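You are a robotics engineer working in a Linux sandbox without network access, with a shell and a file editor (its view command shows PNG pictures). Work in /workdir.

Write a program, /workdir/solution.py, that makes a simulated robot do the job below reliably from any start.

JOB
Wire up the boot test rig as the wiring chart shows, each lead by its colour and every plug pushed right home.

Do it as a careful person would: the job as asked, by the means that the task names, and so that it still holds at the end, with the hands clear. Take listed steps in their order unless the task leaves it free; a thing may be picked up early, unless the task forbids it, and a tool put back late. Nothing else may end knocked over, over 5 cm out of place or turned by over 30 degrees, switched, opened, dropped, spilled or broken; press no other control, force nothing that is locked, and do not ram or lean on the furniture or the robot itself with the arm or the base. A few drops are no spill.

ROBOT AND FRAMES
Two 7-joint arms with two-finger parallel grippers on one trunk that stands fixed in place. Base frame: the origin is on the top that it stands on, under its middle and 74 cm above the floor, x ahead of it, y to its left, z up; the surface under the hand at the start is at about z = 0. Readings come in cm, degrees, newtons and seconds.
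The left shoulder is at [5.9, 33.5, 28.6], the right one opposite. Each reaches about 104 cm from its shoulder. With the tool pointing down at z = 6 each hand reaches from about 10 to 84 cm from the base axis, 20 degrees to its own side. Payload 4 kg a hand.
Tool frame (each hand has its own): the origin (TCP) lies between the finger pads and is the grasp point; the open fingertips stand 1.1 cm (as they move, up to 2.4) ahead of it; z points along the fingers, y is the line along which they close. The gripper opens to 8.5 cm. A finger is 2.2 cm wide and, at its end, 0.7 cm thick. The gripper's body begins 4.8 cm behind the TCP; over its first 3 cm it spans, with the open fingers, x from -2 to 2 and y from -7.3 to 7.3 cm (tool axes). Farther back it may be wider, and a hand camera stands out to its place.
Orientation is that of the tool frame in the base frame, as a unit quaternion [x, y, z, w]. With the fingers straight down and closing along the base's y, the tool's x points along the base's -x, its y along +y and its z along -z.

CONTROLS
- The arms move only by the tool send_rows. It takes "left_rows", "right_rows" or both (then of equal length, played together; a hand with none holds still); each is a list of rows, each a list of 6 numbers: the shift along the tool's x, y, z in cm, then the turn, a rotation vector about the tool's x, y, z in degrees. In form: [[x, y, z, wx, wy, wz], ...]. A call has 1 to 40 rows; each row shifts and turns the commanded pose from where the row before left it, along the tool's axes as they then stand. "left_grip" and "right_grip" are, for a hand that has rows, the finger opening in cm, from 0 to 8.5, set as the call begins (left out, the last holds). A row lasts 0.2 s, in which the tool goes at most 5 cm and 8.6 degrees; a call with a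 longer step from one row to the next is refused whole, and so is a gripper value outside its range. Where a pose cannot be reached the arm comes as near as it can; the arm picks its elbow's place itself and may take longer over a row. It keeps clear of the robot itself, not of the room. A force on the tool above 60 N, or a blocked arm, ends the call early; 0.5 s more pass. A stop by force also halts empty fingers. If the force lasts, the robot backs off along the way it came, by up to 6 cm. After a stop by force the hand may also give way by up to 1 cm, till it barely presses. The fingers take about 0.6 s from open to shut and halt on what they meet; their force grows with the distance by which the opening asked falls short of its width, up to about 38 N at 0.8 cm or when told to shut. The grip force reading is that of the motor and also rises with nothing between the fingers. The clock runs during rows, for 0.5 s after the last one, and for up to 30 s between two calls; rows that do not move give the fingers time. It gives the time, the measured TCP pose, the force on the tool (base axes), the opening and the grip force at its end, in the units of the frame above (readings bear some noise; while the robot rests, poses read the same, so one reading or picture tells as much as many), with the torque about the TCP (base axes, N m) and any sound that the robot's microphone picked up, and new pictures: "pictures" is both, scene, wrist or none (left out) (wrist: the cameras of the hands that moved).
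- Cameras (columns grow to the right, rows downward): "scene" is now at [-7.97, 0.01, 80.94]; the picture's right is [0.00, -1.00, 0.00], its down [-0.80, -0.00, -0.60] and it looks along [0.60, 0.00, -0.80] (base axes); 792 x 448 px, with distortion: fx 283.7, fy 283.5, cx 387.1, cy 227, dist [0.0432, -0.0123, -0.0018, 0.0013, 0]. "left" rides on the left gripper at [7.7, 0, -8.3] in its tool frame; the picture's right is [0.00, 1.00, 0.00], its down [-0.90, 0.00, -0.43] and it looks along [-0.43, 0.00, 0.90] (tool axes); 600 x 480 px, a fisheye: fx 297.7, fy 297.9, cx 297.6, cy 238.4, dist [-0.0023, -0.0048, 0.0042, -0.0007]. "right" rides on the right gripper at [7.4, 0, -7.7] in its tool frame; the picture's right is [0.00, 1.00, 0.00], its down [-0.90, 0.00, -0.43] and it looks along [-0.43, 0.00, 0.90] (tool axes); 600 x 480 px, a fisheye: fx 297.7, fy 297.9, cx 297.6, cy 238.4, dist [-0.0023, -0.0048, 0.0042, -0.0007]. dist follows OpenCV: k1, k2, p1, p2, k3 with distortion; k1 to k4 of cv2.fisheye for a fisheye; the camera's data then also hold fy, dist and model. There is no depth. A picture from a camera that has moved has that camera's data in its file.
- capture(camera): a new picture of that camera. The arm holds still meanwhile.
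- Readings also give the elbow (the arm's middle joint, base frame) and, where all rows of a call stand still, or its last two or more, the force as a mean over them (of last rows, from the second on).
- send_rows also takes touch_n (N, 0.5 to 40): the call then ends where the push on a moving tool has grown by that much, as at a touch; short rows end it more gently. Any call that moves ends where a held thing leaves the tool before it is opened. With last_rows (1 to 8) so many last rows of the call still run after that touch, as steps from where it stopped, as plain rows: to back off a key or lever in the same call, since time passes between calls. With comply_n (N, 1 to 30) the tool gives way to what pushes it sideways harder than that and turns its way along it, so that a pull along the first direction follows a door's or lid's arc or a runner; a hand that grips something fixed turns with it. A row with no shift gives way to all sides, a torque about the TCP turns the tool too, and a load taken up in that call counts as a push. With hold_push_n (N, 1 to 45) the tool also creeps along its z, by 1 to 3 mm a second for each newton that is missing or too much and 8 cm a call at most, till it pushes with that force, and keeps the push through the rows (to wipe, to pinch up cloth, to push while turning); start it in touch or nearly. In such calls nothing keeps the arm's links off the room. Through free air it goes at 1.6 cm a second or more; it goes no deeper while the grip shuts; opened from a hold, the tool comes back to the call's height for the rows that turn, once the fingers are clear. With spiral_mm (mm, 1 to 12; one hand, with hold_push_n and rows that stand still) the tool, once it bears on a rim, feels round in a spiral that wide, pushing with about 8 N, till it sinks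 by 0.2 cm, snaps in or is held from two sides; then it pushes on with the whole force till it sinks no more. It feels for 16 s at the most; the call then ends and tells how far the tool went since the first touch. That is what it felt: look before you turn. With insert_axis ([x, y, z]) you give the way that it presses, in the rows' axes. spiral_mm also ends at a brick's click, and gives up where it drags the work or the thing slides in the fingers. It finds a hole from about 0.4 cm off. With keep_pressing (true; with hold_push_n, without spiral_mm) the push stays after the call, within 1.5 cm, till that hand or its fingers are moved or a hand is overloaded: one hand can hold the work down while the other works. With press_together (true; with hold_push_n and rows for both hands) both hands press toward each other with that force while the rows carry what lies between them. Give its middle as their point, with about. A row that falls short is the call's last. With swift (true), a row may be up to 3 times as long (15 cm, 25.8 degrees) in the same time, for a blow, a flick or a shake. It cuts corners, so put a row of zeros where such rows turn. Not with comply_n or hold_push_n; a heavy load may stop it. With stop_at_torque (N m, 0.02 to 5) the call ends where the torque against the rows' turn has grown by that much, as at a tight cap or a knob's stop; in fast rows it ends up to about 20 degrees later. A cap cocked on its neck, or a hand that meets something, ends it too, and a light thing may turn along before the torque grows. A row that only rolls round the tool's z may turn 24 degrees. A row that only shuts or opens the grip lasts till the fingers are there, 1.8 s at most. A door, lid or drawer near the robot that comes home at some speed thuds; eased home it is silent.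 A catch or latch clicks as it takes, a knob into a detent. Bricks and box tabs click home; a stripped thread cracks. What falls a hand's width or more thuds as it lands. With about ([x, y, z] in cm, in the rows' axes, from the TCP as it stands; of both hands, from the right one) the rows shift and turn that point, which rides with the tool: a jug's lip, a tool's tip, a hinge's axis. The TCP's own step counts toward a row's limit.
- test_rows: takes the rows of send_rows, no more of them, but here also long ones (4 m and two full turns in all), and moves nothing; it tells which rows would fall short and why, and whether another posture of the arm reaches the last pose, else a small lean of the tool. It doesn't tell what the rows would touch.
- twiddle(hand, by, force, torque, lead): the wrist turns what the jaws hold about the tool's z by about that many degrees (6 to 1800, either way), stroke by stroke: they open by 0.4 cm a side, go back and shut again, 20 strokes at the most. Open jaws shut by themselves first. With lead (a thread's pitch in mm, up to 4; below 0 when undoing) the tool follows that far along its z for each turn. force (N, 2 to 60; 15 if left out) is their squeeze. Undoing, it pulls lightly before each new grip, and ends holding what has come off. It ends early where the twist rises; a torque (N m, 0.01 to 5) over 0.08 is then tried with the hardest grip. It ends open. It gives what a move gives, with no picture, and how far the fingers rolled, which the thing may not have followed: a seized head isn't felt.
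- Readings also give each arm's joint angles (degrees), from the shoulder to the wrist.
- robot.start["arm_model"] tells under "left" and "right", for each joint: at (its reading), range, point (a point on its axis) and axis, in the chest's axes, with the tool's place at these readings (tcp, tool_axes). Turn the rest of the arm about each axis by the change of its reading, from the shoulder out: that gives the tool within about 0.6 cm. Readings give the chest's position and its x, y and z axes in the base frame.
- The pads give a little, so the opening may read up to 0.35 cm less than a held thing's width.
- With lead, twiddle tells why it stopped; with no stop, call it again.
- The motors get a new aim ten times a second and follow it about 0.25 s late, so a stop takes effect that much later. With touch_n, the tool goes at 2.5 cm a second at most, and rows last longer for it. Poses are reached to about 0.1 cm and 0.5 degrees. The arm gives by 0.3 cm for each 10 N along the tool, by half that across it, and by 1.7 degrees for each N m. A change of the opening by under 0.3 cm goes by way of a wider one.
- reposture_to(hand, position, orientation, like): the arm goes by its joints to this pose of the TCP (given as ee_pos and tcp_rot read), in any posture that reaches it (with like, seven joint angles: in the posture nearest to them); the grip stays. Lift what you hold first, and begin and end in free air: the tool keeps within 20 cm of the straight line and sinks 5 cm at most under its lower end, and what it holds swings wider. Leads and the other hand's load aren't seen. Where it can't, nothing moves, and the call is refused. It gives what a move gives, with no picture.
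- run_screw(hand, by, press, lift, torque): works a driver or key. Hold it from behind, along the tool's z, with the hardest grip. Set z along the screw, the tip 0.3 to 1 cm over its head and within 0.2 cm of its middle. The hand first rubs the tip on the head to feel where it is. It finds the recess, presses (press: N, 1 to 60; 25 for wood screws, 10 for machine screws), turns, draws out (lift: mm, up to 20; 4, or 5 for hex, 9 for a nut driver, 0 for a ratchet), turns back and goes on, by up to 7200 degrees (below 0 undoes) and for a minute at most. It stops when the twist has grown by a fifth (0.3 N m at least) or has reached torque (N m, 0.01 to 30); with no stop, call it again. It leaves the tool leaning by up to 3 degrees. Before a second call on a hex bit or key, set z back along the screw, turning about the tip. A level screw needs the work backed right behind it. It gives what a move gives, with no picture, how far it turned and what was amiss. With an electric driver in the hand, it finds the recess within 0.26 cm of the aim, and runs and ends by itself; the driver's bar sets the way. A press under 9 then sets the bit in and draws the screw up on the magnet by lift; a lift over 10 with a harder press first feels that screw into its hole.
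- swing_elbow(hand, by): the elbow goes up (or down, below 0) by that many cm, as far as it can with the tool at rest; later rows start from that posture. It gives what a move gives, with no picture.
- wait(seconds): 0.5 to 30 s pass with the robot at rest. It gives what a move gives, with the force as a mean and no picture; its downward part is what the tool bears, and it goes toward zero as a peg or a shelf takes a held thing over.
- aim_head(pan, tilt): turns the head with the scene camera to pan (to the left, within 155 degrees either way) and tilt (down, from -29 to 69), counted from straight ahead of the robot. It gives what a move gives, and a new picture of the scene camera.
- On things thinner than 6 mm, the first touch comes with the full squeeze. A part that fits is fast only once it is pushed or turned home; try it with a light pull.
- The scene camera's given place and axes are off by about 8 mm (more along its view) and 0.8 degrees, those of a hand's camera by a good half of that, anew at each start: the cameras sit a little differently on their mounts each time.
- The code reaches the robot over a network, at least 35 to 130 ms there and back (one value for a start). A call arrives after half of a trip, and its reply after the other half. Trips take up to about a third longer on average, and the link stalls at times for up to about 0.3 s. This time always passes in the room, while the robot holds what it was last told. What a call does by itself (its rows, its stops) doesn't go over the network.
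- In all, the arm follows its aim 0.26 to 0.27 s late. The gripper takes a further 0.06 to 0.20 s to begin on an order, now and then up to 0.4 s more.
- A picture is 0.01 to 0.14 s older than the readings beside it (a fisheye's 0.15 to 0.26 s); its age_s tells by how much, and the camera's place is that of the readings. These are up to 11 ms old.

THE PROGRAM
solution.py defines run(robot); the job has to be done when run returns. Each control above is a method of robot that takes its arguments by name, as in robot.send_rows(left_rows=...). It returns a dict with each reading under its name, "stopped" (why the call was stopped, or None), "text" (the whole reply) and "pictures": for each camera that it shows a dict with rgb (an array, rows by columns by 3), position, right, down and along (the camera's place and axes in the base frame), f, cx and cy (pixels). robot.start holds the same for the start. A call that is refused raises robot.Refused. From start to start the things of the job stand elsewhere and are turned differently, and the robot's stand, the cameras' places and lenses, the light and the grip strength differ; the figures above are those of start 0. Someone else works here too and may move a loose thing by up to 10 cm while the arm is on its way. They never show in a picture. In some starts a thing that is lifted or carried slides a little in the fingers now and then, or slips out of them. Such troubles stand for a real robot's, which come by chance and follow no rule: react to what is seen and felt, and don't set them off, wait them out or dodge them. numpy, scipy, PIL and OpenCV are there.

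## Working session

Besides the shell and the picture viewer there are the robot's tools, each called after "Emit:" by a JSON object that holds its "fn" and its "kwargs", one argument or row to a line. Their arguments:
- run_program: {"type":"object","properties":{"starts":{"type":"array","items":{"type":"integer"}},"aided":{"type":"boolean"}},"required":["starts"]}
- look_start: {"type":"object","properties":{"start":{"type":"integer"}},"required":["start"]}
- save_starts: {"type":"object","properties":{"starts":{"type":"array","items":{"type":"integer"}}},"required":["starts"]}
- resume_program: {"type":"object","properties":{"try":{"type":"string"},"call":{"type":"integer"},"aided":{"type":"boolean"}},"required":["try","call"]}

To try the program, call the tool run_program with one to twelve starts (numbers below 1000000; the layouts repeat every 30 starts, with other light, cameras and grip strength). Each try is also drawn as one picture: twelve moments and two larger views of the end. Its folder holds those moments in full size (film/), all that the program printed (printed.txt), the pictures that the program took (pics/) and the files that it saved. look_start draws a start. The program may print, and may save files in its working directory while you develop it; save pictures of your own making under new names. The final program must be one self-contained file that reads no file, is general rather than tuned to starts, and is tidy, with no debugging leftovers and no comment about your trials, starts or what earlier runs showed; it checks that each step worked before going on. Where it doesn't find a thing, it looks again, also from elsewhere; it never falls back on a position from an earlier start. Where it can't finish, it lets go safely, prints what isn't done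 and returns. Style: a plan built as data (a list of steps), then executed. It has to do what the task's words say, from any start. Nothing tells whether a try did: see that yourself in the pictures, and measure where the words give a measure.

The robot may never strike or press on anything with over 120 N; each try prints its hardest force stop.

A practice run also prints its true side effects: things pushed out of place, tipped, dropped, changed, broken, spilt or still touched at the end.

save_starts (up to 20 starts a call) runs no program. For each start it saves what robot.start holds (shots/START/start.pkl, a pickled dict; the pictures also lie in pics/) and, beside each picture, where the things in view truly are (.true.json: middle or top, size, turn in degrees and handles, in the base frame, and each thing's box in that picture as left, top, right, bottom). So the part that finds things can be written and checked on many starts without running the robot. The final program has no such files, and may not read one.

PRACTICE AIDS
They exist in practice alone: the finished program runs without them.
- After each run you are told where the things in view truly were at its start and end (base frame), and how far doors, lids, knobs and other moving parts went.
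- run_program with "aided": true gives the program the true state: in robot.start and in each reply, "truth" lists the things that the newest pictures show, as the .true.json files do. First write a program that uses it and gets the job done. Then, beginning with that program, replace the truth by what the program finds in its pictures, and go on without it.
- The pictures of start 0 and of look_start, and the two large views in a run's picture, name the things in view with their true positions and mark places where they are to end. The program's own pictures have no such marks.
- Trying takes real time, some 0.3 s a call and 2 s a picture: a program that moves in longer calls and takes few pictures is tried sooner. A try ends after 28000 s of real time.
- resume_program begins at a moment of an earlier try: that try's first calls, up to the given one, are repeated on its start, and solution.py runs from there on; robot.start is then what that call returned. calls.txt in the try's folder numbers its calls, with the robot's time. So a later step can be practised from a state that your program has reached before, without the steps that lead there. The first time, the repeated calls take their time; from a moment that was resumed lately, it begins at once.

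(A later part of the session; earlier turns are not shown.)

Emit:
{"fn": "run_program", "kwargs": {
  "starts": [33,36,40,44,46,47,51,53,54,56,58,59],
  "aided": true
}}

```text
start 33: the program ran to its end; ended at 425 s after 247 calls; force stops 0; side effects: none; picture: runs/016_start33/film.png
truly, at the start (base frame, cm): black lead middle [24.9, 21.5, 0.2]; black banana plug middle [34.4, 27.2, 0.6], turned -83.0 degrees; black banana plug middle [35.5, 18.3, 0.6], turned -83.0 degrees; red lead middle [27.9, 7.2, 0.2]; red banana plug middle [37.4, 13.0, 0.6], turned -82.0 degrees; red banana plug middle [38.5, 4.0, 0.6], turned -82.0 degrees; blue lead middle [30.5, -14.4, 0.2]; blue slim usb plug middle [39.5, -8.5, 0.4], turned -82.0 degrees; blue wide usb plug middle [40.9, -17.4, 0.5], turned -82.0 degrees; white lead middle [19.1, -34.8, 0.2]; white slim usb plug middle [24.6, -25.6, 0.4], turned -56.0 degrees; white wide usb plug middle [29.8, -33.0, 0.5], turned -56.0 degrees
truly, at the end (base frame, cm): black lead middle [34.7, 13.4, 2.8]; black banana plug middle [44.0, 21.9, 5.0], turned -90.0 degrees; black banana plug middle [44.0, 5.0, 5.0], turned -90.0 degrees; red lead middle [34.8, 8.9, 2.6]; red banana plug middle [44.0, 17.1, 5.0], turned -90.0 degrees; red banana plug middle [44.0, 0.5, 5.0], turned -90.0 degrees; blue lead middle [34.3, -11.1, 2.8]; blue slim usb plug middle [43.5, -5.5, 5.0], turned -90.0 degrees; blue wide usb plug middle [43.6, -16.6, 5.0], turned -90.0 degrees; white lead middle [34.3, -27.5, 2.9]; white slim usb plug middle [43.5, -21.4, 5.0], turned -90.0 degrees; white wide usb plug middle [43.6, -33.5, 5.0], turned -90.0 degrees
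1 110  26  47 156] STOP stopped in row 5 (right hand): the force on the tool changed by as muc
      .  399.8 r n1 [ 43.7  -33.47   7.01] yaw -0 w 2.61 F [-0.3 -0.2 -0.4] q [-21  39 -31 110  26  47 156]
      .  401.4 r n5 [ 43.05 -33.49  14.98] yaw -0 w 2.61 F [-0.2  0.2  0.4] q [-26  30 -36 106  20  58 161]
   > inspect 
   > overview 14.897257829867499 
   > park right
      .  403.2 r n6 [ 42.13 -33.05  40.15] yaw -0 w 3.03 F [ 1.  -0.4 -0.4] q [-30  16 -42  75  10 100 169]
      .  408.7 l n10 [48.17 15.16 17.15] yaw 0 w 2.6 F [-0.4 -0.3  0.7] q [  5  34 -26  90  13  64 146]
      .  409.5 l n1 [48.17 15.15 17.13] yaw 0 w 2.6 F [0.1 0.5 0.7] q [  5  34 -26  90  13  64 146] SNAP 32
   > plug_in black banana 
     in socket black (np.float32(0.87), 0.1, 'true banana err [ 0.07 -0.    0.04] -0.1 tilt 90')
   > plug_in red banana 
     in socket red (np.float32(0.97), 0.1, 'true banana err [ 0.09 -0.    0.04] -0.1 tilt 90')
   > plug_in black banana 
     in socket black (np.float32(0.95), 0.1, 'true banana err [ 0.1  -0.    0.04] -0.1 tilt 90')
   > overview -6.502705654963709 
      .  411.6 l n6 [47.61 -6.71 16.89] yaw 0 w 2.6 F [-0.4  0.3  0.3] q [ 31  48 -24  63  14  76 128]
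      .  412.4 l n1 [47.62 -6.62 16.95] yaw 0 w 2.6 F [ 0.4  0.1 -0.3] q [ 31  48 -24  64  14  75 128] SNAP 33
   > plug_in red banana 
     in socket red (np.float32(0.97), 0.1, 'true banana err [ 0.06 -0.    0.04] -0.1 tilt 90')
   > plug_in blue slim 
     in socket blue (np.float32(0.97), 0.0, 'true slim err [ 0.02 -0.    0.04] -0.1 tilt 90')
   > plug_in blue wide 
     in socket blue (np.float32(0.98), 0.1, 'true wide err [ 0.1  -0.    0.04] -0.1 tilt 89')
   > overview -28.402668286636764 
   > park left
      .  414.6 l n7 [42.18  0.14 40.1 ] yaw -0 w 3.01 F [ 1.2 -0.2 -0.8] q [ 27  30 -28  52  10 104 130]
      .  420.4 r n9 [ 47.84 -28.56  16.88] yaw -8 w 2.6 F [ 1.1 -0.5  0.2] q [ -8  29 -19  98   9  60 157]
      .  421.2 r n1 [ 47.84 -28.57  16.98] yaw -9 w 2.6 F [-0.6 -0.5  0.1] q [ -8  29 -19  98   9  60 157] SNAP 34
   > plug_in white wide 
     in socket white (np.float32(0.93), 0.1, 'true wide err [ 0.07 -0.    0.04] -0.1 tilt 89')
   > plug_in white slim 
     in socket white (np.float32(0.91), 0.1, 'true slim err [ 0.09 -0.    0.04] -0.1 tilt 89')
   > socket_order 
     order []
   > socket_order 
     order []
   > park right
      .  423.5 r n6 [ 41.99 -28.43  39.97] yaw -9 w 3.01 F [-0.1  0.2 -0.2] q [-11  12 -22  78   3  96 161]
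All eight plugs are home.

start 36: the program ran to its end; ended at 434 s after 250 calls; force stops 0; side effects: none; picture: runs/016_start36/film.png
truly, at the start (base frame, cm): black lead middle [24.2, 26.0, 0.2]; black banana plug middle [34.1, 31.1, 0.6], turned -87.0 degrees; black banana plug middle [34.6, 22.1, 0.6], turned -87.0 degrees; red lead middle [21.8, 9.6, 0.2]; red banana plug middle [32.6, 12.4, 0.6], turned -99.0 degrees; red banana plug middle [31.2, 3.5, 0.6], turned -99.0 degrees; blue lead middle [20.6, -18.4, 0.2]; blue slim usb plug middle [26.2, -9.3, 0.4], turned -57.0 degrees; blue wide usb plug middle [31.3, -16.7, 0.5], turned -57.0 degrees; white lead middle [18.6, -32.8, 0.2]; white slim usb plug middle [28.9, -30.1, 0.4], turned -100.0 degrees; white wide usb plug middle [27.4, -39.0, 0.5], turned -100.0 degrees
truly, at the end (base frame, cm): black lead middle [29.7, 8.4, 2.8]; black banana plug middle [39.0, 16.9, 5.0], turned -90.0 degrees; black banana plug middle [39.0, 0.0, 5.0], turned -90.0 degrees; red lead middle [29.7, 3.8, 2.6]; red banana plug middle [39.0, 12.1, 5.0], turned -90.0 degrees; red banana plug middle [39.0, -4.5, 5.0], turned -90.0 degrees; blue lead middle [29.2, -16.1, 3.1]; blue slim usb plug middle [38.5, -10.5, 5.1], turned -90.0 degrees; blue wide usb plug middle [38.6, -21.6, 5.1], turned -90.0 degrees; white lead middle [29.3, -32.5, 2.9]; white slim usb plug middle [38.5, -26.4, 5.0], turned -90.0 degrees; white wide usb plug middle [38.6, -38.5, 5.1], turned -90.0 degrees
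orce: [-0.13, 0.1, 0.06] | left_torque: [-0.03, -0.03, 0.0] | left_grip_width: 3.02 | left_grasp_force: 0.0 | left_joint angles: [-7.4, 1
      .  413.0 r n13 [ 38.32 -38.46   7.11] yaw -0 w 1.61 F [ 0.4 -0.1 -0.2] q [-39  37 -42 121  38  43 150] STOP stopped in row 6 (right hand): the force on the tool changed by as muc
      .  414.2 r n1 [ 38.32 -38.46   7.11] yaw -0 w 2.58 F [ 0.4 -0.5  0.7] q [-39  37 -42 121  38  43 150]
      .  415.7 r n5 [ 37.64 -38.41  15.23] yaw -0 w 2.58 F [ 0.2 -0.4  0. ] q [-47  28 -52 116  27  55 160]
   > inspect 
   > overview 9.912993122979227 
      .  419.5 r n12 [43.37  9.95 16.95] yaw -0 w 2.58 F [-0.2 -0.1  0.1] q [ 28  51 -44  65  29  77 113]
      .  421.1 r n1 [43.36  9.94 16.94] yaw -0 w 2.58 F [ 0.3  0.4 -0.3] q [ 28  51 -44  65  29  77 113] SNAP 32
   > plug_in black banana 
     in socket black (np.float32(0.91), 0.1, 'true banana err [ 0.09  0.01 -0.03] -0.0 tilt 90')
   > plug_in black banana 
     in socket black (np.float32(0.92), 0.1, 'true banana err [ 0.09  0.01 -0.03] -0.0 tilt 90')
   > plug_in red banana 
     in socket red (np.float32(0.97), 0.1, 'true banana err [ 0.09  0.01 -0.03] -0.0 tilt 90')
   > overview -11.487006525218982 
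      .  423.9 r n6 [ 42.86 -11.45  17.09] yaw 0 w 2.58 F [-0.4 -0.2  0.5] q [ -2  36 -49  97  26  64 126]
      .  425.4 r n1 [ 42.82 -11.53  17.07] yaw 0 w 2.58 F [0.3 0.7 0.7] q [ -3  36 -49  97  26  64 126] SNAP 33
   > plug_in blue wide 
     in socket blue (np.float32(0.97), 0.0, 'true wide err [ 0.05  0.01 -0.13] -0.0 tilt 87')
   > plug_in red banana 
     in socket red (np.float32(0.95), 0.1, 'true banana err [ 0.09  0.01 -0.03] -0.0 tilt 90')
   > plug_in blue slim 
     in socket blue (np.float32(0.96), 0.0, 'true slim err [ 0.05  0.01 -0.13] -0.0 tilt 87')
   > overview -33.38700616519752 
      .  428.2 r n6 [ 42.93 -33.5   17.21] yaw -13 w 2.58 F [-0.3 -0.3 -0.2] q [-36  29 -49 107  23  59 144]
      .  429.8 r n1 [ 42.8  -33.61  17.19] yaw -13 w 2.58 F [-0.3  0.1 -0.9] q [-36  29 -49 107  23  59 144] SNAP 34
   > plug_in white slim 
     in socket white (np.float32(0.92), 0.0, 'true slim err [ 0.05  0.01 -0.03] -0.0 tilt 89')
   > plug_in white wide 
     in socket white (np.float32(0.96), 0.0, 'true wide err [ 0.05  0.01 -0.13] -0.0 tilt 88')
   > socket_order 
     order []
   > socket_order 
     order []
   > park right
      .  431.9 r n6 [ 42.33 -32.79  39.76] yaw -13 w 3.01 F [-0.4  0.3  0.2] q [-41  17 -56  78  12  96 154]
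All eight plugs are home.

start 40: the program ran to its end; ended at 754 s after 419 calls; force stops 0; side effects: none; picture: runs/016_start40/film.png
truly, at the start (base frame, cm): black lead middle [21.0, 36.8, 0.2]; black banana plug middle [31.7, 40.2, 0.6], turned -96.0 degrees; black banana plug middle [30.7, 31.3, 0.6], turned -96.0 degrees; red lead middle [15.0, 12.6, 0.3]; red banana plug middle [23.1, 20.6, 0.6], turned -69.0 degrees; red banana plug middle [26.0, 12.2, 0.6], turned -68.0 degrees; blue lead middle [17.0, 4.4, 0.3]; blue slim usb plug middle [27.8, 5.2, 0.4], turned -108.0 degrees; blue wide usb plug middle [24.6, -3.2, 0.5], turned -112.0 degrees; white lead middle [16.0, -16.5, 0.2]; white slim usb plug middle [26.6, -18.3, 0.4], turned -125.0 degrees; white wide usb plug middle [21.5, -25.8, 0.5], turned -125.0 degrees
truly, at the end (base frame, cm): black lead middle [25.1, 21.8, 2.8]; black banana plug middle [34.0, 31.9, 5.0], turned -90.0 degrees; black banana plug middle [34.0, 15.0, 5.0], turned -90.0 degrees; red lead middle [24.8, 19.5, 2.5]; red banana plug middle [34.0, 27.1, 5.0], turned -90.0 degrees; red banana plug middle [34.0, 10.5, 5.0], turned -90.0 degrees; blue lead middle [24.3, -0.8, 2.9]; blue slim usb plug middle [33.5, 4.5, 5.1], turned -90.0 degrees; blue wide usb plug middle [33.6, -6.6, 5.0], turned -91.0 degrees; white lead middle [24.3, -17.5, 3.1]; white slim usb plug middle [33.5, -11.4, 5.0], turned -90.0 degrees; white wide usb plug middle [33.6, -23.5, 5.1], turned -90.0 degrees
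yaw 0 w 1.19 F [-0.1  0.2 -0.3] q [ 64  71 -25  30  28  82 103] STOP stopped in row 5 (right hand): the force on the tool changed by as muc
      .  725.6 r n1 [33.25 31.95  7.07] yaw 0 w 2.15 F [-0.6 -0.1 -0.2] q [ 64  71 -25  30  28  82 103]
      .  727.4 r n5 [32.78 31.92 15.06] yaw 0 w 2.15 F [ 0.3 -0.1 -0.2] q [ 66  68 -25  21  28  92 106]
   > inspect 
   > overview 24.9109522031607 
   > park right
      .  730.9 r n10 [41.8  -0.06 39.8 ] yaw 0 w 3.04 F [-0.1 -0.4 -0.5] q [ 28  26 -31  61  18  96 125]
      .  736.1 l n10 [37.6  25.   17.04] yaw 5 w 2.65 F [ 0.4 -0.7  0.1] q [ -5  18 -22 115   6  53 155]
      .  736.9 l n1 [37.69 25.06 17.02] yaw 5 w 2.65 F [ 0.2  0.2 -0.1] q [ -5  18 -22 115   6  53 155] SNAP 49
   > plug_in black banana 
     in socket black (np.float32(0.93), 0.1, 'true banana err [0.07 0.01 0.01] -0.1 tilt 90')
   > plug_in red banana 
     in socket red (np.float32(0.97), 0.0, 'true banana err [-0.01  0.01  0.01] -0.1 tilt 90')
   > plug_in black banana 
     in socket black (np.float32(0.94), 0.1, 'true banana err [0.1  0.01 0.01] -0.1 tilt 89')
   > overview 3.510994987004942 
      .  740.0 l n6 [38.06  3.62 16.76] yaw -0 w 2.65 F [ 0.7 -0.1 -0.8] q [ 24  30 -24  96  10  59 130]
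      .  741.6 l n1 [38.08  3.52 16.74] yaw -0 w 2.65 F [0.5 0.1 0.5] q [ 24  31 -24  96  10  59 129] SNAP 50
   > plug_in red banana 
     in socket red (np.float32(0.98), 0.0, 'true banana err [-0.04  0.01  0.01] -0.1 tilt 90')
   > plug_in blue slim 
     in socket blue (np.float32(0.97), 0.1, 'true slim err [-0.08  0.01 -0.09] -0.1 tilt 88')
   > plug_in blue wide 
     in socket blue (np.float32(0.97), 0.0, 'true wide err [-0.    0.03  0.01] 0.9 tilt 89')
   > overview -18.388961229528288 
   > park left
      .  743.7 l n6 [42.09  3.56 40.21] yaw -0 w 3.07 F [ 0.1 -0.2 -1.2] q [ 23  27 -27  57   8 102 134]
      .  749.7 r n10 [ 37.85 -18.55  17.11] yaw -0 w 2.63 F [ 0.  -0.1 -0.2] q [  3  21 -26 111   8  55 147]
      .  750.6 r n1 [ 37.86 -18.55  17.11] yaw -0 w 2.63 F [-0.2  0.   0.2] q [  3  21 -26 111   8  55 147] SNAP 51
   > plug_in white wide 
     in socket white (np.float32(0.97), 0.0, 'true wide err [-0.04  0.01 -0.09] -0.1 tilt 87')
   > plug_in white slim 
     in socket white (np.float32(0.95), 0.0, 'true slim err [-0.01  0.01  0.01] -0.1 tilt 89')
   > socket_order 
     order []
   > park right
      .  752.6 r n6 [ 42.14 -18.57  39.93] yaw -0 w 3.05 F [-0.4 -1.  -0.8] q [  1  16 -28  73   5  97 152]
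All eight plugs are home.

start 44: the program ran to its end; ended at 418 s after 245 calls; force stops 0; side effects: none; picture: runs/016_start44/film.png
truly, at the start (base frame, cm): black lead middle [27.6, 24.5, 0.2]; black banana plug middle [36.3, 31.4, 0.6], turned -75.0 degrees; black banana plug middle [38.6, 22.7, 0.6], turned -75.0 degrees; red lead middle [28.1, 10.1, 0.2]; red banana plug middle [36.6, 13.4, 0.6], turned -75.0 degrees; red banana plug middle [38.9, 4.8, 0.6], turned -75.0 degrees; blue lead middle [21.4, 4.2, 0.2]; blue slim usb plug middle [32.1, 4.1, 0.4], turned -115.0 degrees; blue wide usb plug middle [28.4, -4.1, 0.5], turned -115.0 degrees; white lead middle [25.4, -8.9, 0.2]; white slim usb plug middle [36.4, -8.3, 0.4], turned -117.0 degrees; white wide usb plug middle [32.4, -16.4, 0.5], turned -117.0 degrees
truly, at the end (base frame, cm): black lead middle [34.9, 17.9, 2.6]; black banana plug middle [44.0, 26.9, 5.0], turned -90.0 degrees; black banana plug middle [44.0, 10.0, 5.0], turned -90.0 degrees; red lead middle [35.3, 16.0, 3.0]; red banana plug middle [44.0, 22.1, 5.0], turned -90.0 degrees; red banana plug middle [44.0, 5.5, 5.0], turned -90.0 degrees; blue lead middle [34.4, -6.8, 2.8]; blue slim usb plug middle [43.5, -0.5, 5.1], turned -91.0 degrees; blue wide usb plug middle [43.6, -11.6, 5.1], turned -90.0 degrees; white lead middle [34.3, -23.4, 3.2]; white slim usb plug middle [43.5, -16.4, 5.1], turned -89.0 degrees; white wide usb plug middle [43.6, -28.5, 5.1], turned -90.0 degrees
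 | left_grasp_force: 41.2 | left_joint angles: [13.0, 43.2
      .  396.3 l n12 [43.13  5.49  7.05] yaw -0 w 1.19 F [-0.3  0.7  0.3] q [ 13  43 -39 104  43  45 105] STOP stopped in row 5 (left hand): the force on the tool changed by as much
      .  397.8 l n1 [43.13  5.49  7.04] yaw -0 w 2.24 F [0.2 0.2 0.7] q [ 13  43 -39 104  43  45 105]
      .  399.5 l n5 [42.49  5.53 15.07] yaw -0 w 2.24 F [0.2 0.4 0.4] q [  9  36 -46 101  35  55 111]
   > inspect 
   > overview 19.92899345706995 
      .  401.5 l n5 [47.87 19.72 16.76] yaw -0 w 2.63 F [-0.4 -1.5  0.3] q [-14  39 -50  94  29  66 137]
      .  402.4 l n1 [47.87 19.72 16.77] yaw -0 w 2.63 F [ 0.   0.3 -0.3] q [-14  39 -50  94  29  66 137] SNAP 34
   > plug_in black banana 
     in socket black (np.float32(0.94), 0.1, 'true banana err [0.03 0.03 0.03] 0.0 tilt 90')
   > plug_in red banana 
     in socket red (np.float32(0.97), 0.2, 'true banana err [0.13 0.03 0.03] 0.0 tilt 90')
   > plug_in black banana 
     in socket black (np.float32(0.89), 0.2, 'true banana err [0.14 0.03 0.03] 0.0 tilt 90')
   > overview -1.4710032388678602 
      .  404.5 l n6 [48.31 -1.65 17.01] yaw 0 w 2.63 F [-0.8  1.  -1.1] q [ 16  50 -45  70  30  77 120]
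      .  405.3 l n1 [48.3  -1.67 17.02] yaw 0 w 2.63 F [ 0.2 -0.1  0. ] q [ 16  49 -45  70  30  76 120] SNAP 35
   > plug_in blue slim 
     in socket blue (np.float32(0.97), 0.0, 'true slim err [ 0.01  0.05 -0.07] 1.0 tilt 87')
   > plug_in red banana 
     in socket red (np.float32(0.97), 0.1, 'true banana err [0.04 0.03 0.03] 0.0 tilt 89')
   > plug_in blue wide 
     in socket blue (np.float32(0.94), 0.0, 'true wide err [ 0.02  0.03 -0.07] 0.0 tilt 88')
   > overview -23.370999857607952 
   > park left
      .  408.1 l n6 [41.58  0.21 39.95] yaw 0 w 3.05 F [-0.5  0.4 -0.1] q [ 19  34 -50  52  22 106 122]
      .  413.3 r n9 [ 48.   -23.11  16.92] yaw -3 w 2.62 F [-0.2 -0.2  0. ] q [ -2  30 -21  96  10  61 155]
      .  414.1 r n1 [ 48.01 -23.16  16.97] yaw -3 w 2.62 F [-0.5  0.8  0.5] q [ -2  30 -21  96  10  61 155] SNAP 36
   > plug_in white wide 
     in socket white (np.float32(0.95), 0.0, 'true wide err [ 0.03  0.03 -0.07] 0.0 tilt 87')
   > plug_in white slim 
     in socket white (np.float32(0.91), 0.0, 'true slim err [ 0.02  0.   -0.07] -1.0 tilt 87')
   > socket_order 
     order []
   > socket_order 
     order []
   > park right
      .  416.2 r n6 [ 41.97 -23.34  40.34] yaw -3 w 2.98 F [-0.6 -0.6  0. ] q [ -5  13 -25  76   4  97 158]
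All eight plugs are home.

start 46: the program ran to its end; ended at 409 s after 227 calls; force stops 0; side effects: none; picture: runs/016_start46/film.png
truly, at the start (base frame, cm): black lead middle [23.3, 23.9, 0.2]; black banana plug middle [33.6, 28.2, 0.6], turned -91.0 degrees; black banana plug middle [33.4, 19.2, 0.6], turned -91.0 degrees; red lead middle [28.6, -0.9, 0.2]; red banana plug middle [38.0, 5.1, 0.6], turned -81.0 degrees; red banana plug middle [39.4, -3.8, 0.6], turned -81.0 degrees; blue lead middle [24.9, -12.0, 0.3]; blue slim usb plug middle [32.0, -4.0, 0.5], turned -66.0 degrees; blue wide usb plug middle [35.7, -12.3, 0.5], turned -67.0 degrees; white lead middle [21.3, -30.7, 0.2]; white slim usb plug middle [30.6, -25.4, 0.4], turned -85.0 degrees; white wide usb plug middle [31.5, -34.4, 0.5], turned -85.0 degrees
truly, at the end (base frame, cm): black lead middle [34.7, 8.3, 2.8]; black banana plug middle [44.0, 16.9, 5.0], turned -90.0 degrees; black banana plug middle [44.0, 0.0, 5.0], turned -90.0 degrees; red lead middle [34.7, 3.9, 2.6]; red banana plug middle [44.0, 12.1, 5.0], turned -90.0 degrees; red banana plug middle [44.0, -4.5, 5.0], turned -90.0 degrees; blue lead middle [34.3, -16.1, 3.0]; blue slim usb plug middle [43.5, -10.5, 5.1], turned -90.0 degrees; blue wide usb plug middle [43.6, -21.6, 5.1], turned -90.0 degrees; white lead middle [34.2, -32.5, 3.1]; white slim usb plug middle [43.5, -26.4, 5.1], turned -90.0 degrees; white wide usb plug middle [43.6, -38.5, 5.1], turned -90.0 degrees
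rasp_force: 42.0 | left_joint angles: [-5.
      .  389.2 l n13 [43.14 16.91  7.03] yaw -0 w 1.17 F [0.3 0.3 1.2] q [ -6  40 -44 116  49  39 110] STOP stopped in row 5 (left hand): the force on the tool changed by as much
      .  390.1 l n1 [43.14 16.91  7.04] yaw -0 w 2.26 F [-0.4 -0.1  0.4] q [ -6  40 -44 116  49  39 110]
      .  391.8 l n5 [42.64 16.85 15.06] yaw -0 w 2.26 F [ 1.1 -0.5  0.8] q [-13  32 -54 112  38  50 119]
   > inspect 
   > overview 9.948203755592765 
      .  393.2 l n3 [47.92 10.05 17.03] yaw -0 w 2.65 F [ 0.4 -1.1  0. ] q [ -2  44 -53  86  32  72 125]
      .  393.9 l n1 [47.89 10.06 16.97] yaw -0 w 2.65 F [ 1.1 -0.1  0. ] q [ -2  44 -53  86  32  71 125] SNAP 32
   > plug_in black banana 
     in socket black (np.float32(0.91), 0.1, 'true banana err [0.05 0.05 0.02] -0.1 tilt 89')
   > plug_in red banana 
     in socket red (np.float32(0.97), 0.0, 'true banana err [-0.05  0.05  0.02] -0.1 tilt 90')
   > plug_in black banana 
     in socket black (np.float32(0.88), 0.1, 'true banana err [0.03 0.05 0.02] -0.1 tilt 90')
   > overview -11.451770154377284 
      .  395.9 l n6 [ 47.84 -11.67  16.92] yaw 0 w 2.65 F [-0.2  1.2  0.1] q [ 29  58 -47  51  34  85 116]
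      .  396.7 l n1 [ 47.94 -11.63  16.97] yaw 0 w 2.65 F [ 0.3 -0.3 -0.4] q [ 29  58 -47  52  34  85 116] SNAP 33
   > plug_in red banana 
     in socket red (np.float32(0.94), 0.1, 'true banana err [0.02 0.05 0.02] -0.1 tilt 90')
   > plug_in blue wide 
     in socket blue (np.float32(0.98), 0.0, 'true wide err [-0.04  0.05 -0.08] -0.1 tilt 88')
   > plug_in blue slim 
     in socket blue (np.float32(0.99), 0.0, 'true slim err [-0.02  0.05 -0.08] -0.1 tilt 87')
   > overview -33.351743454767195 
   > park left
      .  399.6 l n7 [41.95  0.08 39.97] yaw 0 w 3.05 F [0.5 1.3 0.1] q [ 18  36 -55  51  25 106 120]
      .  404.6 r n9 [ 47.98 -33.71  16.98] yaw -13 w 2.58 F [0.4 1.1 0.3] q [-14  28 -18  98   8  60 160]
      .  405.3 r n1 [ 47.98 -33.7   16.96] yaw -14 w 2.58 F [-0.2  0.2 -0.4] q [-14  28 -18  98   8  60 160] SNAP 34
   > plug_in white slim 
     in socket white (np.float32(0.91), 0.0, 'true slim err [-0.04  0.05 -0.08] -0.1 tilt 88')
   > plug_in white wide 
     in socket white (np.float32(0.95), 0.0, 'true wide err [-0.06  0.05 -0.08] -0.1 tilt 88')
   > socket_order 
     order []
   > socket_order 
     order []
   > park right
      .  407.6 r n6 [ 41.91 -32.7   40.28] yaw -14 w 2.97 F [-0.1 -0.3  0.6] q [-17  11 -21  78   2  97 163]
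All eight plugs are home.

start 47: the program ran to its end; ended at 369 s after 209 calls; force stops 0; side effects: none; picture: runs/016_start47/film.png
truly, at the start (base frame, cm): black lead middle [14.5, 15.2, 0.2]; black banana plug middle [20.1, 24.9, 0.6], turned -54.0 degrees; black banana plug middle [25.4, 17.6, 0.6], turned -54.0 degrees; red lead middle [18.4, -4.8, 0.3]; red banana plug middle [24.3, 4.6, 0.6], turned -56.0 degrees; red banana plug middle [29.4, -2.8, 0.6], turned -56.0 degrees; blue lead middle [12.5, -8.8, 0.2]; blue slim usb plug middle [22.0, -3.8, 0.4], turned -87.0 degrees; blue wide usb plug middle [22.6, -12.8, 0.5], turned -87.0 degrees; white lead middle [20.1, -19.2, 0.2]; white slim usb plug middle [30.0, -15.0, 0.4], turned -92.0 degrees; white wide usb plug middle [29.7, -24.0, 0.5], turned -92.0 degrees
truly, at the end (base frame, cm): black lead middle [28.0, 15.2, 9.2]; black banana plug middle [34.0, 21.9, 5.0], turned -90.0 degrees; black banana plug middle [34.0, 5.0, 5.0], turned -91.0 degrees; red lead middle [24.7, 8.9, 2.8]; red banana plug middle [34.0, 17.1, 5.0], turned -90.0 degrees; red banana plug middle [34.0, 0.5, 5.0], turned -90.0 degrees; blue lead middle [24.2, -11.1, 3.1]; blue slim usb plug middle [33.5, -5.5, 5.1], turned -90.0 degrees; blue wide usb plug middle [33.6, -16.6, 5.1], turned -90.0 degrees; white lead middle [24.2, -27.5, 3.2]; white slim usb plug middle [33.5, -21.4, 5.1], turned -90.0 degrees; white wide usb plug middle [33.6, -33.5, 5.1], turned -90.0 degrees
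_grasp_force: 42.1 | left_joint angles: [33.7, 
      .  345.7 l n12 [32.84 -5.53  7.33] yaw -0 w 1.31 F [ 0.8 -0.9  0.4] q [ 34  44 -38 101  41  48  88] STOP stopped in row 6 (left hand): the force on the tool changed by as much
      .  347.2 l n1 [32.84 -5.53  7.33] yaw -0 w 2.27 F [-0.3  0.   0.3] q [ 34  44 -38 101  41  48  88]
      .  348.8 l n5 [32.08 -5.61 15.36] yaw -0 w 2.27 F [ 0.4  0.1 -1.3] q [ 31  37 -43  97  34  58  94]
   > inspect 
   > overview 14.896069791285807 
      .  351.4 l n6 [38.13 14.99 16.85] yaw 0 w 2.57 F [ 0.5 -0.2 -0.2] q [ -9  31 -52 108  24  59 126]
      .  352.2 l n1 [38.13 14.99 16.84] yaw 0 w 2.57 F [ 0.4  0.5 -0.1] q [ -9  31 -52 108  24  59 126] SNAP 30
   > plug_in black banana 
     in socket black (np.float32(0.91), 0.1, 'true banana err [0.08 0.01 0.02] 0.9 tilt 90')
   > plug_in black banana 
     in socket black (np.float32(0.94), 0.1, 'true banana err [ 0.12 -0.    0.01] -0.1 tilt 90')
   > plug_in red banana 
     in socket red (np.float32(0.95), 0.1, 'true banana err [ 0.11 -0.    0.02] -0.1 tilt 90')
   > overview -6.503885267458465 
      .  355.1 l n6 [38.08 -6.66 16.93] yaw 0 w 2.6 F [-0.4  0.7  1. ] q [ 24  45 -46  80  28  70 108]
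      .  356.6 l n1 [38.13 -6.75 16.91] yaw 0 w 2.58 F [0.6 0.2 0. ] q [ 24  45 -46  80  28  70 108] SNAP 31
   > plug_in blue slim 
     in socket blue (np.float32(0.98), 0.0, 'true slim err [ 0.03 -0.   -0.08] -0.1 tilt 88')
   > plug_in red banana 
     in socket red (np.float32(0.92), 0.1, 'true banana err [ 0.07 -0.    0.02] -0.1 tilt 89')
   > plug_in blue wide 
     in socket blue (np.float32(0.96), 0.0, 'true wide err [ 0.01 -0.   -0.08] -0.1 tilt 88')
   > overview -28.403839276173397 
   > park left
      .  359.0 l n7 [41.75  0.09 40.18] yaw -0 w 2.95 F [-0.2  0.  -0.9] q [ 19  34 -50  52  22 106 122]
      .  364.3 r n10 [ 37.92 -28.36  16.79] yaw -9 w 2.56 F [ 0.3  0.4 -0.3] q [ -8  18 -19 116   5  52 158]
      .  365.0 r n1 [ 37.95 -28.38  16.83] yaw -9 w 2.56 F [0.3 0.6 0.7] q [ -8  18 -19 116   5  52 158] SNAP 32
   > plug_in white slim 
     in socket white (np.float32(0.91), 0.0, 'true slim err [-0.   -0.   -0.08] -0.1 tilt 87')
   > plug_in white wide 
     in socket white (np.float32(0.94), 0.1, 'true wide err [ 0.07 -0.   -0.08] -0.1 tilt 87')
   > socket_order 
     order []
   > socket_order 
     order []
   > park right
      .  367.1 r n6 [ 41.91 -28.53  40.3 ] yaw -9 w 2.97 F [0.3 0.4 0.1] q [-10  11 -20  77   2  97 162]
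All eight plugs are home.

start 51: the program ran to its end; ended at 426 s after 222 calls; force stops 0; side effects: none; picture: runs/016_start51/film.png
truly, at the start (base frame, cm): black lead middle [17.7, 20.8, 0.2]; black banana plug middle [27.6, 25.8, 0.6], turned -87.0 degrees; black banana plug middle [28.2, 17.6, 0.6], turned -83.0 degrees; red lead middle [26.8, 11.6, 0.2]; red banana plug middle [36.8, 16.6, 0.6], turned -87.0 degrees; red banana plug middle [37.2, 7.6, 0.6], turned -87.0 degrees; blue lead middle [25.1, -14.0, 0.2]; blue slim usb plug middle [32.3, -6.9, 0.4], turned -64.0 degrees; blue wide usb plug middle [36.3, -14.9, 0.5], turned -64.0 degrees; white lead middle [18.1, -22.7, 0.2]; white slim usb plug middle [28.2, -19.3, 0.4], turned -96.0 degrees; white wide usb plug middle [27.4, -28.3, 0.5], turned -96.0 degrees
truly, at the end (base frame, cm): black lead middle [34.7, 13.4, 2.7]; black banana plug middle [44.0, 21.9, 5.0], turned -90.0 degrees; black banana plug middle [44.0, 5.0, 5.0], turned -90.0 degrees; red lead middle [34.7, 8.8, 2.6]; red banana plug middle [44.0, 17.1, 5.0], turned -90.0 degrees; red banana plug middle [44.0, 0.5, 5.0], turned -90.0 degrees; blue lead middle [34.3, -10.1, 3.0]; blue slim usb plug middle [43.5, -5.5, 5.0], turned -90.0 degrees; blue wide usb plug middle [43.6, -16.6, 5.1], turned -90.0 degrees; white lead middle [34.3, -27.5, 3.0]; white slim usb plug middle [43.5, -21.4, 5.1], turned -90.0 degrees; white wide usb plug middle [43.6, -33.5, 5.0], turned -90.0 degrees
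 left_joint angles: [44.4,
      .  399.9 l n13 [ 43.21 -21.49   7.42] yaw -0 w 1.28 F [ 0.2  0.5 -0.6] q [ 44  66 -36  47  34  76 109] STOP stopped in row 4 (left hand): the force on the tool changed by as much
      .  400.9 l n1 [ 43.24 -21.48   7.55] yaw -0 w 2.28 F [-0.3 -0.3  0.3] q [ 44  66 -36  47  34  76 109]
      .  403.4 l n5 [ 42.62 -21.62  15.49] yaw -0 w 2.28 F [ 0.  -0.1 -0.8] q [ 46  61 -37  41  32  86 111]
   > inspect 
   > overview 14.882054376938022 
      .  406.8 l n9 [48.04 15.12 16.95] yaw -0 w 2.63 F [ 0.  -0.4  0. ] q [ -5  39 -45  90  26  67 135]
      .  408.4 l n1 [48.05 15.12 16.96] yaw 0 w 2.63 F [-0.5  0.2 -0.5] q [ -5  39 -45  90  26  67 135] SNAP 31
   > plug_in black banana 
     in socket black (np.float32(0.87), 0.2, 'true banana err [ 0.22 -0.02  0.01] -0.1 tilt 90')
   > plug_in black banana 
     in socket black (np.float32(0.94), 0.1, 'true banana err [ 0.14 -0.02  0.01] -0.1 tilt 89')
   > plug_in red banana 
     in socket red (np.float32(0.96), 0.1, 'true banana err [ 0.13 -0.02  0.01] -0.1 tilt 90')
   > overview -6.517929350661503 
      .  411.4 l n6 [47.92 -6.47 17.19] yaw 0 w 2.63 F [-0.1 -0.1  0.3] q [ 24  51 -41  63  27  79 120]
      .  413.0 l n1 [47.8  -6.59 17.07] yaw -0 w 2.63 F [ 1.4 -0.8  0.3] q [ 24  52 -41  63  28  79 120] SNAP 32
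   > plug_in blue wide 
     in socket blue (np.float32(0.95), 0.1, 'true wide err [-0.04 -0.02 -0.09] -0.1 tilt 87')
   > plug_in red banana 
     in socket red (np.float32(0.95), 0.0, 'true banana err [ 0.01 -0.02  0.01] -0.1 tilt 90')
   > plug_in blue slim 
     in socket blue (np.float32(0.96), 0.1, 'true slim err [-0.03 -0.02  0.01] -0.1 tilt 89')
   > overview -28.417912698064757 
   > park left
      .  416.1 l n7 [42.08 -0.02 39.88] yaw 0 w 3.03 F [-0.3 -0.1 -0.4] q [ 21  34 -46  51  20 105 124]
      .  421.1 r n9 [ 47.86 -28.29  17.  ] yaw -8 w 2.6 F [-0.2  0.2  0.9] q [ -8  29 -19  98   8  60 158]
      .  421.9 r n1 [ 47.9  -28.3   17.06] yaw -8 w 2.6 F [-0.5 -0.4 -0.2] q [ -8  29 -19  98   8  60 158] SNAP 33
   > plug_in white wide 
     in socket white (np.float32(0.96), 0.1, 'true wide err [ 0.14 -0.02  0.01] -0.1 tilt 89')
   > plug_in white slim 
     in socket white (np.float32(0.94), 0.0, 'true slim err [ 0.06 -0.02 -0.09] -0.1 tilt 87')
   > socket_order 
     order []
   > socket_order 
     order []
   > park right
      .  424.3 r n6 [ 41.87 -28.38  40.22] yaw -8 w 3.01 F [-0.8 -0.5  0.2] q [-12  11 -22  78   2  97 161]
All eight plugs are home.

start 53: the program ran to its end; ended at 362 s after 206 calls; force stops 0; side effects: none; picture: runs/016_start53/film.png
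truly, at the start (base frame, cm): black lead middle [19.9, 15.5, 0.3]; black banana plug middle [28.6, 22.4, 0.6], turned -75.0 degrees; black banana plug middle [30.9, 13.7, 0.6], turned -75.0 degrees; red lead middle [21.2, 12.0, 0.2]; red banana plug middle [31.0, 17.3, 0.6], turned -85.0 degrees; red banana plug middle [31.8, 8.3, 0.6], turned -85.0 degrees; blue lead middle [24.1, -2.8, 0.2]; blue slim usb plug middle [34.8, -3.6, 0.4], turned -119.0 degrees; blue wide usb plug middle [30.5, -11.5, 0.5], turned -119.0 degrees; white lead middle [23.7, -26.8, 0.2]; white slim usb plug middle [30.5, -18.6, 0.4], turned -65.0 degrees; white wide usb plug middle [34.5, -26.6, 0.5], turned -65.0 degrees
truly, at the end (base frame, cm): black lead middle [29.7, 18.5, 2.9]; black banana plug middle [39.0, 26.9, 5.0], turned -90.0 degrees; black banana plug middle [39.0, 10.0, 5.0], turned -90.0 degrees; red lead middle [29.8, 13.9, 2.6]; red banana plug middle [39.0, 22.1, 5.0], turned -90.0 degrees; red banana plug middle [39.0, 5.5, 5.0], turned -90.0 degrees; blue lead middle [29.2, -6.1, 3.1]; blue slim usb plug middle [38.5, -0.5, 5.0], turned -90.0 degrees; blue wide usb plug middle [38.6, -11.6, 5.1], turned -90.0 degrees; white lead middle [29.3, -22.5, 3.0]; white slim usb plug middle [38.5, -16.4, 5.0], turned -90.0 degrees; white wide usb plug middle [38.6, -28.5, 5.1], turned -90.0 degrees
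sp_force: 34.6 | left_joint angles: [57.3, 
      .  338.3 l n13 [ 37.99 -28.62   7.28] yaw -1 w 1.59 F [-0.5 -0.4 -0.1] q [ 57  70 -29  34  31  81 107] STOP stopped in row 6 (left hand): the force on the tool changed by as much
      .  339.8 l n1 [ 37.99 -28.62   7.27] yaw -1 w 2.59 F [ 0.8  0.2 -0.1] q [ 57  70 -29  34  31  81 107]
      .  341.4 l n5 [ 37.35 -28.54  15.23] yaw -1 w 2.59 F [-0.2 -0.6 -1. ] q [ 59  66 -29  27  30  91 109]
   > inspect 
   > overview 19.910920080783256 
      .  344.7 l n12 [43.   19.87 16.96] yaw -0 w 2.59 F [-0.4 -0.5 -0.4] q [-10  30 -41 103  20  59 142]
      .  345.5 l n1 [43.01 19.83 16.94] yaw -0 w 2.59 F [ 0.4  0.3 -1. ] q [-10  30 -41 103  20  59 141] SNAP 30
   > plug_in red banana 
     in socket red (np.float32(0.97), 0.1, 'true banana err [0.04 0.01 0.02] 0.0 tilt 90')
   > plug_in black banana 
     in socket black (np.float32(0.94), 0.2, 'true banana err [0.14 0.01 0.02] 0.0 tilt 90')
   > plug_in black banana 
     in socket black (np.float32(0.88), 0.2, 'true banana err [0.14 0.01 0.02] 0.0 tilt 89')
   > overview -1.4890788161012738 
      .  348.3 l n6 [43.16 -1.3  17.09] yaw 0 w 2.59 F [ 0.9 -0.4 -0.9] q [ 19  42 -39  81  22  69 120]
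      .  349.8 l n1 [43.07 -1.33 17.07] yaw 0 w 2.59 F [-0.3  0.6  0.5] q [ 19  42 -39  81  22  69 120] SNAP 31
   > plug_in blue slim 
     in socket blue (np.float32(0.98), 0.1, 'true slim err [-0.08  0.01  0.02] 0.0 tilt 89')
   > plug_in red banana 
     in socket red (np.float32(0.95), 0.0, 'true banana err [-0.06  0.01  0.02] 0.0 tilt 90')
   > plug_in blue wide 
     in socket blue (np.float32(0.96), 0.0, 'true wide err [ 0.02  0.01 -0.08] 0.0 tilt 87')
   > overview -23.38907768721208 
   > park left
      .  352.1 l n6 [42.12 -0.17 40.14] yaw 0 w 3.0 F [ 0.3  0.5 -0.4] q [ 22  33 -42  51  17 105 125]
      .  356.9 r n10 [ 43.03 -23.35  16.9 ] yaw -3 w 2.57 F [-0.7 -0.7 -0.7] q [ -3  25 -23 105   9  57 153]
      .  357.9 r n1 [ 43.01 -23.41  16.89] yaw -3 w 2.57 F [-0.3  0.  -0.6] q [ -4  25 -23 105   9  57 153] SNAP 32
   > plug_in white wide 
     in socket white (np.float32(0.95), 0.0, 'true wide err [ 0.02  0.01 -0.08] 0.0 tilt 87')
   > plug_in white slim 
     in socket white (np.float32(0.91), 0.0, 'true slim err [0.02 0.01 0.02] 0.0 tilt 89')
   > socket_order 
     order []
   > socket_order 
     order []
   > park right
      .  359.9 r n6 [ 41.85 -23.4   40.13] yaw -3 w 2.99 F [ 0.2  0.  -0.4] q [ -6  13 -26  76   4  97 157]
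All eight plugs are home.

start 54: the program ran to its end; ended at 379 s after 206 calls; force stops 0; side effects: none; picture: runs/016_start54/film.png
truly, at the start (base frame, cm): black lead middle [24.8, 19.9, 0.2]; black banana plug middle [31.4, 28.9, 0.6], turned -60.0 degrees; black banana plug middle [35.8, 21.1, 0.6], turned -62.0 degrees; red lead middle [28.4, 11.6, 0.4]; red banana plug middle [38.8, 15.7, 0.6], turned -91.0 degrees; red banana plug middle [38.4, 6.6, 0.6], turned -93.0 degrees; blue lead middle [27.2, -11.8, 0.2]; blue slim usb plug middle [33.3, -3.0, 0.4], turned -60.0 degrees; blue wide usb plug middle [37.9, -10.7, 0.5], turned -60.0 degrees; white lead middle [28.3, -36.5, 0.2]; white slim usb plug middle [34.3, -27.6, 0.4], turned -59.0 degrees; white wide usb plug middle [39.0, -35.3, 0.5], turned -59.0 degrees
truly, at the end (base frame, cm): black lead middle [34.7, 13.3, 2.7]; black banana plug middle [44.0, 21.9, 5.0], turned -90.0 degrees; black banana plug middle [44.0, 5.0, 5.0], turned -90.0 degrees; red lead middle [34.7, 8.8, 2.6]; red banana plug middle [44.0, 17.1, 5.0], turned -90.0 degrees; red banana plug middle [44.0, 0.5, 5.0], turned -90.0 degrees; blue lead middle [34.3, -11.1, 2.8]; blue slim usb plug middle [43.5, -5.5, 5.0], turned -90.0 degrees; blue wide usb plug middle [43.6, -16.6, 5.0], turned -90.0 degrees; white lead middle [34.3, -27.5, 2.9]; white slim usb plug middle [43.5, -21.4, 5.0], turned -90.0 degrees; white wide usb plug middle [43.6, -33.5, 5.0], turned -90.0 degrees
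 24  38 157] STOP stopped in row 5 (right hand): the force on the tool changed by as muc
      .  352.6 r n1 [ 43.73 -33.51   6.98] yaw -0 w 2.6 F [-0.7  1.3 -0.5] q [-19  35 -26 115  24  38 157]
      .  354.2 r n5 [ 43.19 -33.52  15.01] yaw -0 w 2.6 F [-1.5  0.9  0.6] q [-24  26 -32 111  18  51 163]
   > inspect 
   > overview 14.892527418484875 
   > park right
      .  356.0 r n6 [ 41.99 -32.91  40.04] yaw -0 w 3.01 F [ 0.  -0.8  0.4] q [-30  10 -37  80   6  94 173]
      .  360.8 l n10 [48.04 14.88 17.04] yaw -0 w 2.59 F [-0.9 -0.5 -0.2] q [  6  34 -25  90  12  64 146]
      .  361.6 l n1 [48.02 14.92 17.03] yaw 0 w 2.59 F [ 0.3 -0.3  0.1] q [  6  34 -25  91  12  63 146] SNAP 30
   > plug_in black banana 
     in socket black (np.float32(0.89), 0.1, 'true banana err [ 0.1  -0.01  0.  ] -0.1 tilt 90')
   > plug_in red banana 
     in socket red (np.float32(0.96), 0.1, 'true banana err [ 0.12 -0.01  0.  ] -0.1 tilt 90')
   > plug_in black banana 
     in socket black (np.float32(0.95), 0.1, 'true banana err [ 0.13 -0.01  0.  ] -0.1 tilt 90')
   > overview -6.507429713413145 
      .  364.4 l n6 [48.1  -6.49 16.93] yaw 0 w 2.59 F [-0.3  0.6 -1. ] q [ 31  48 -23  63  14  76 129]
      .  366.0 l n1 [48.06 -6.58 16.92] yaw 0 w 2.59 F [-0.1  0.3 -0.7] q [ 31  48 -23  63  14  76 129] SNAP 31
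   > plug_in blue slim 
     in socket blue (np.float32(0.94), 0.0, 'true slim err [ 0.05 -0.01  0.  ] -0.1 tilt 90')
   > plug_in red banana 
     in socket red (np.float32(0.94), 0.1, 'true banana err [ 0.09 -0.01  0.  ] -0.1 tilt 90')
   > plug_in blue wide 
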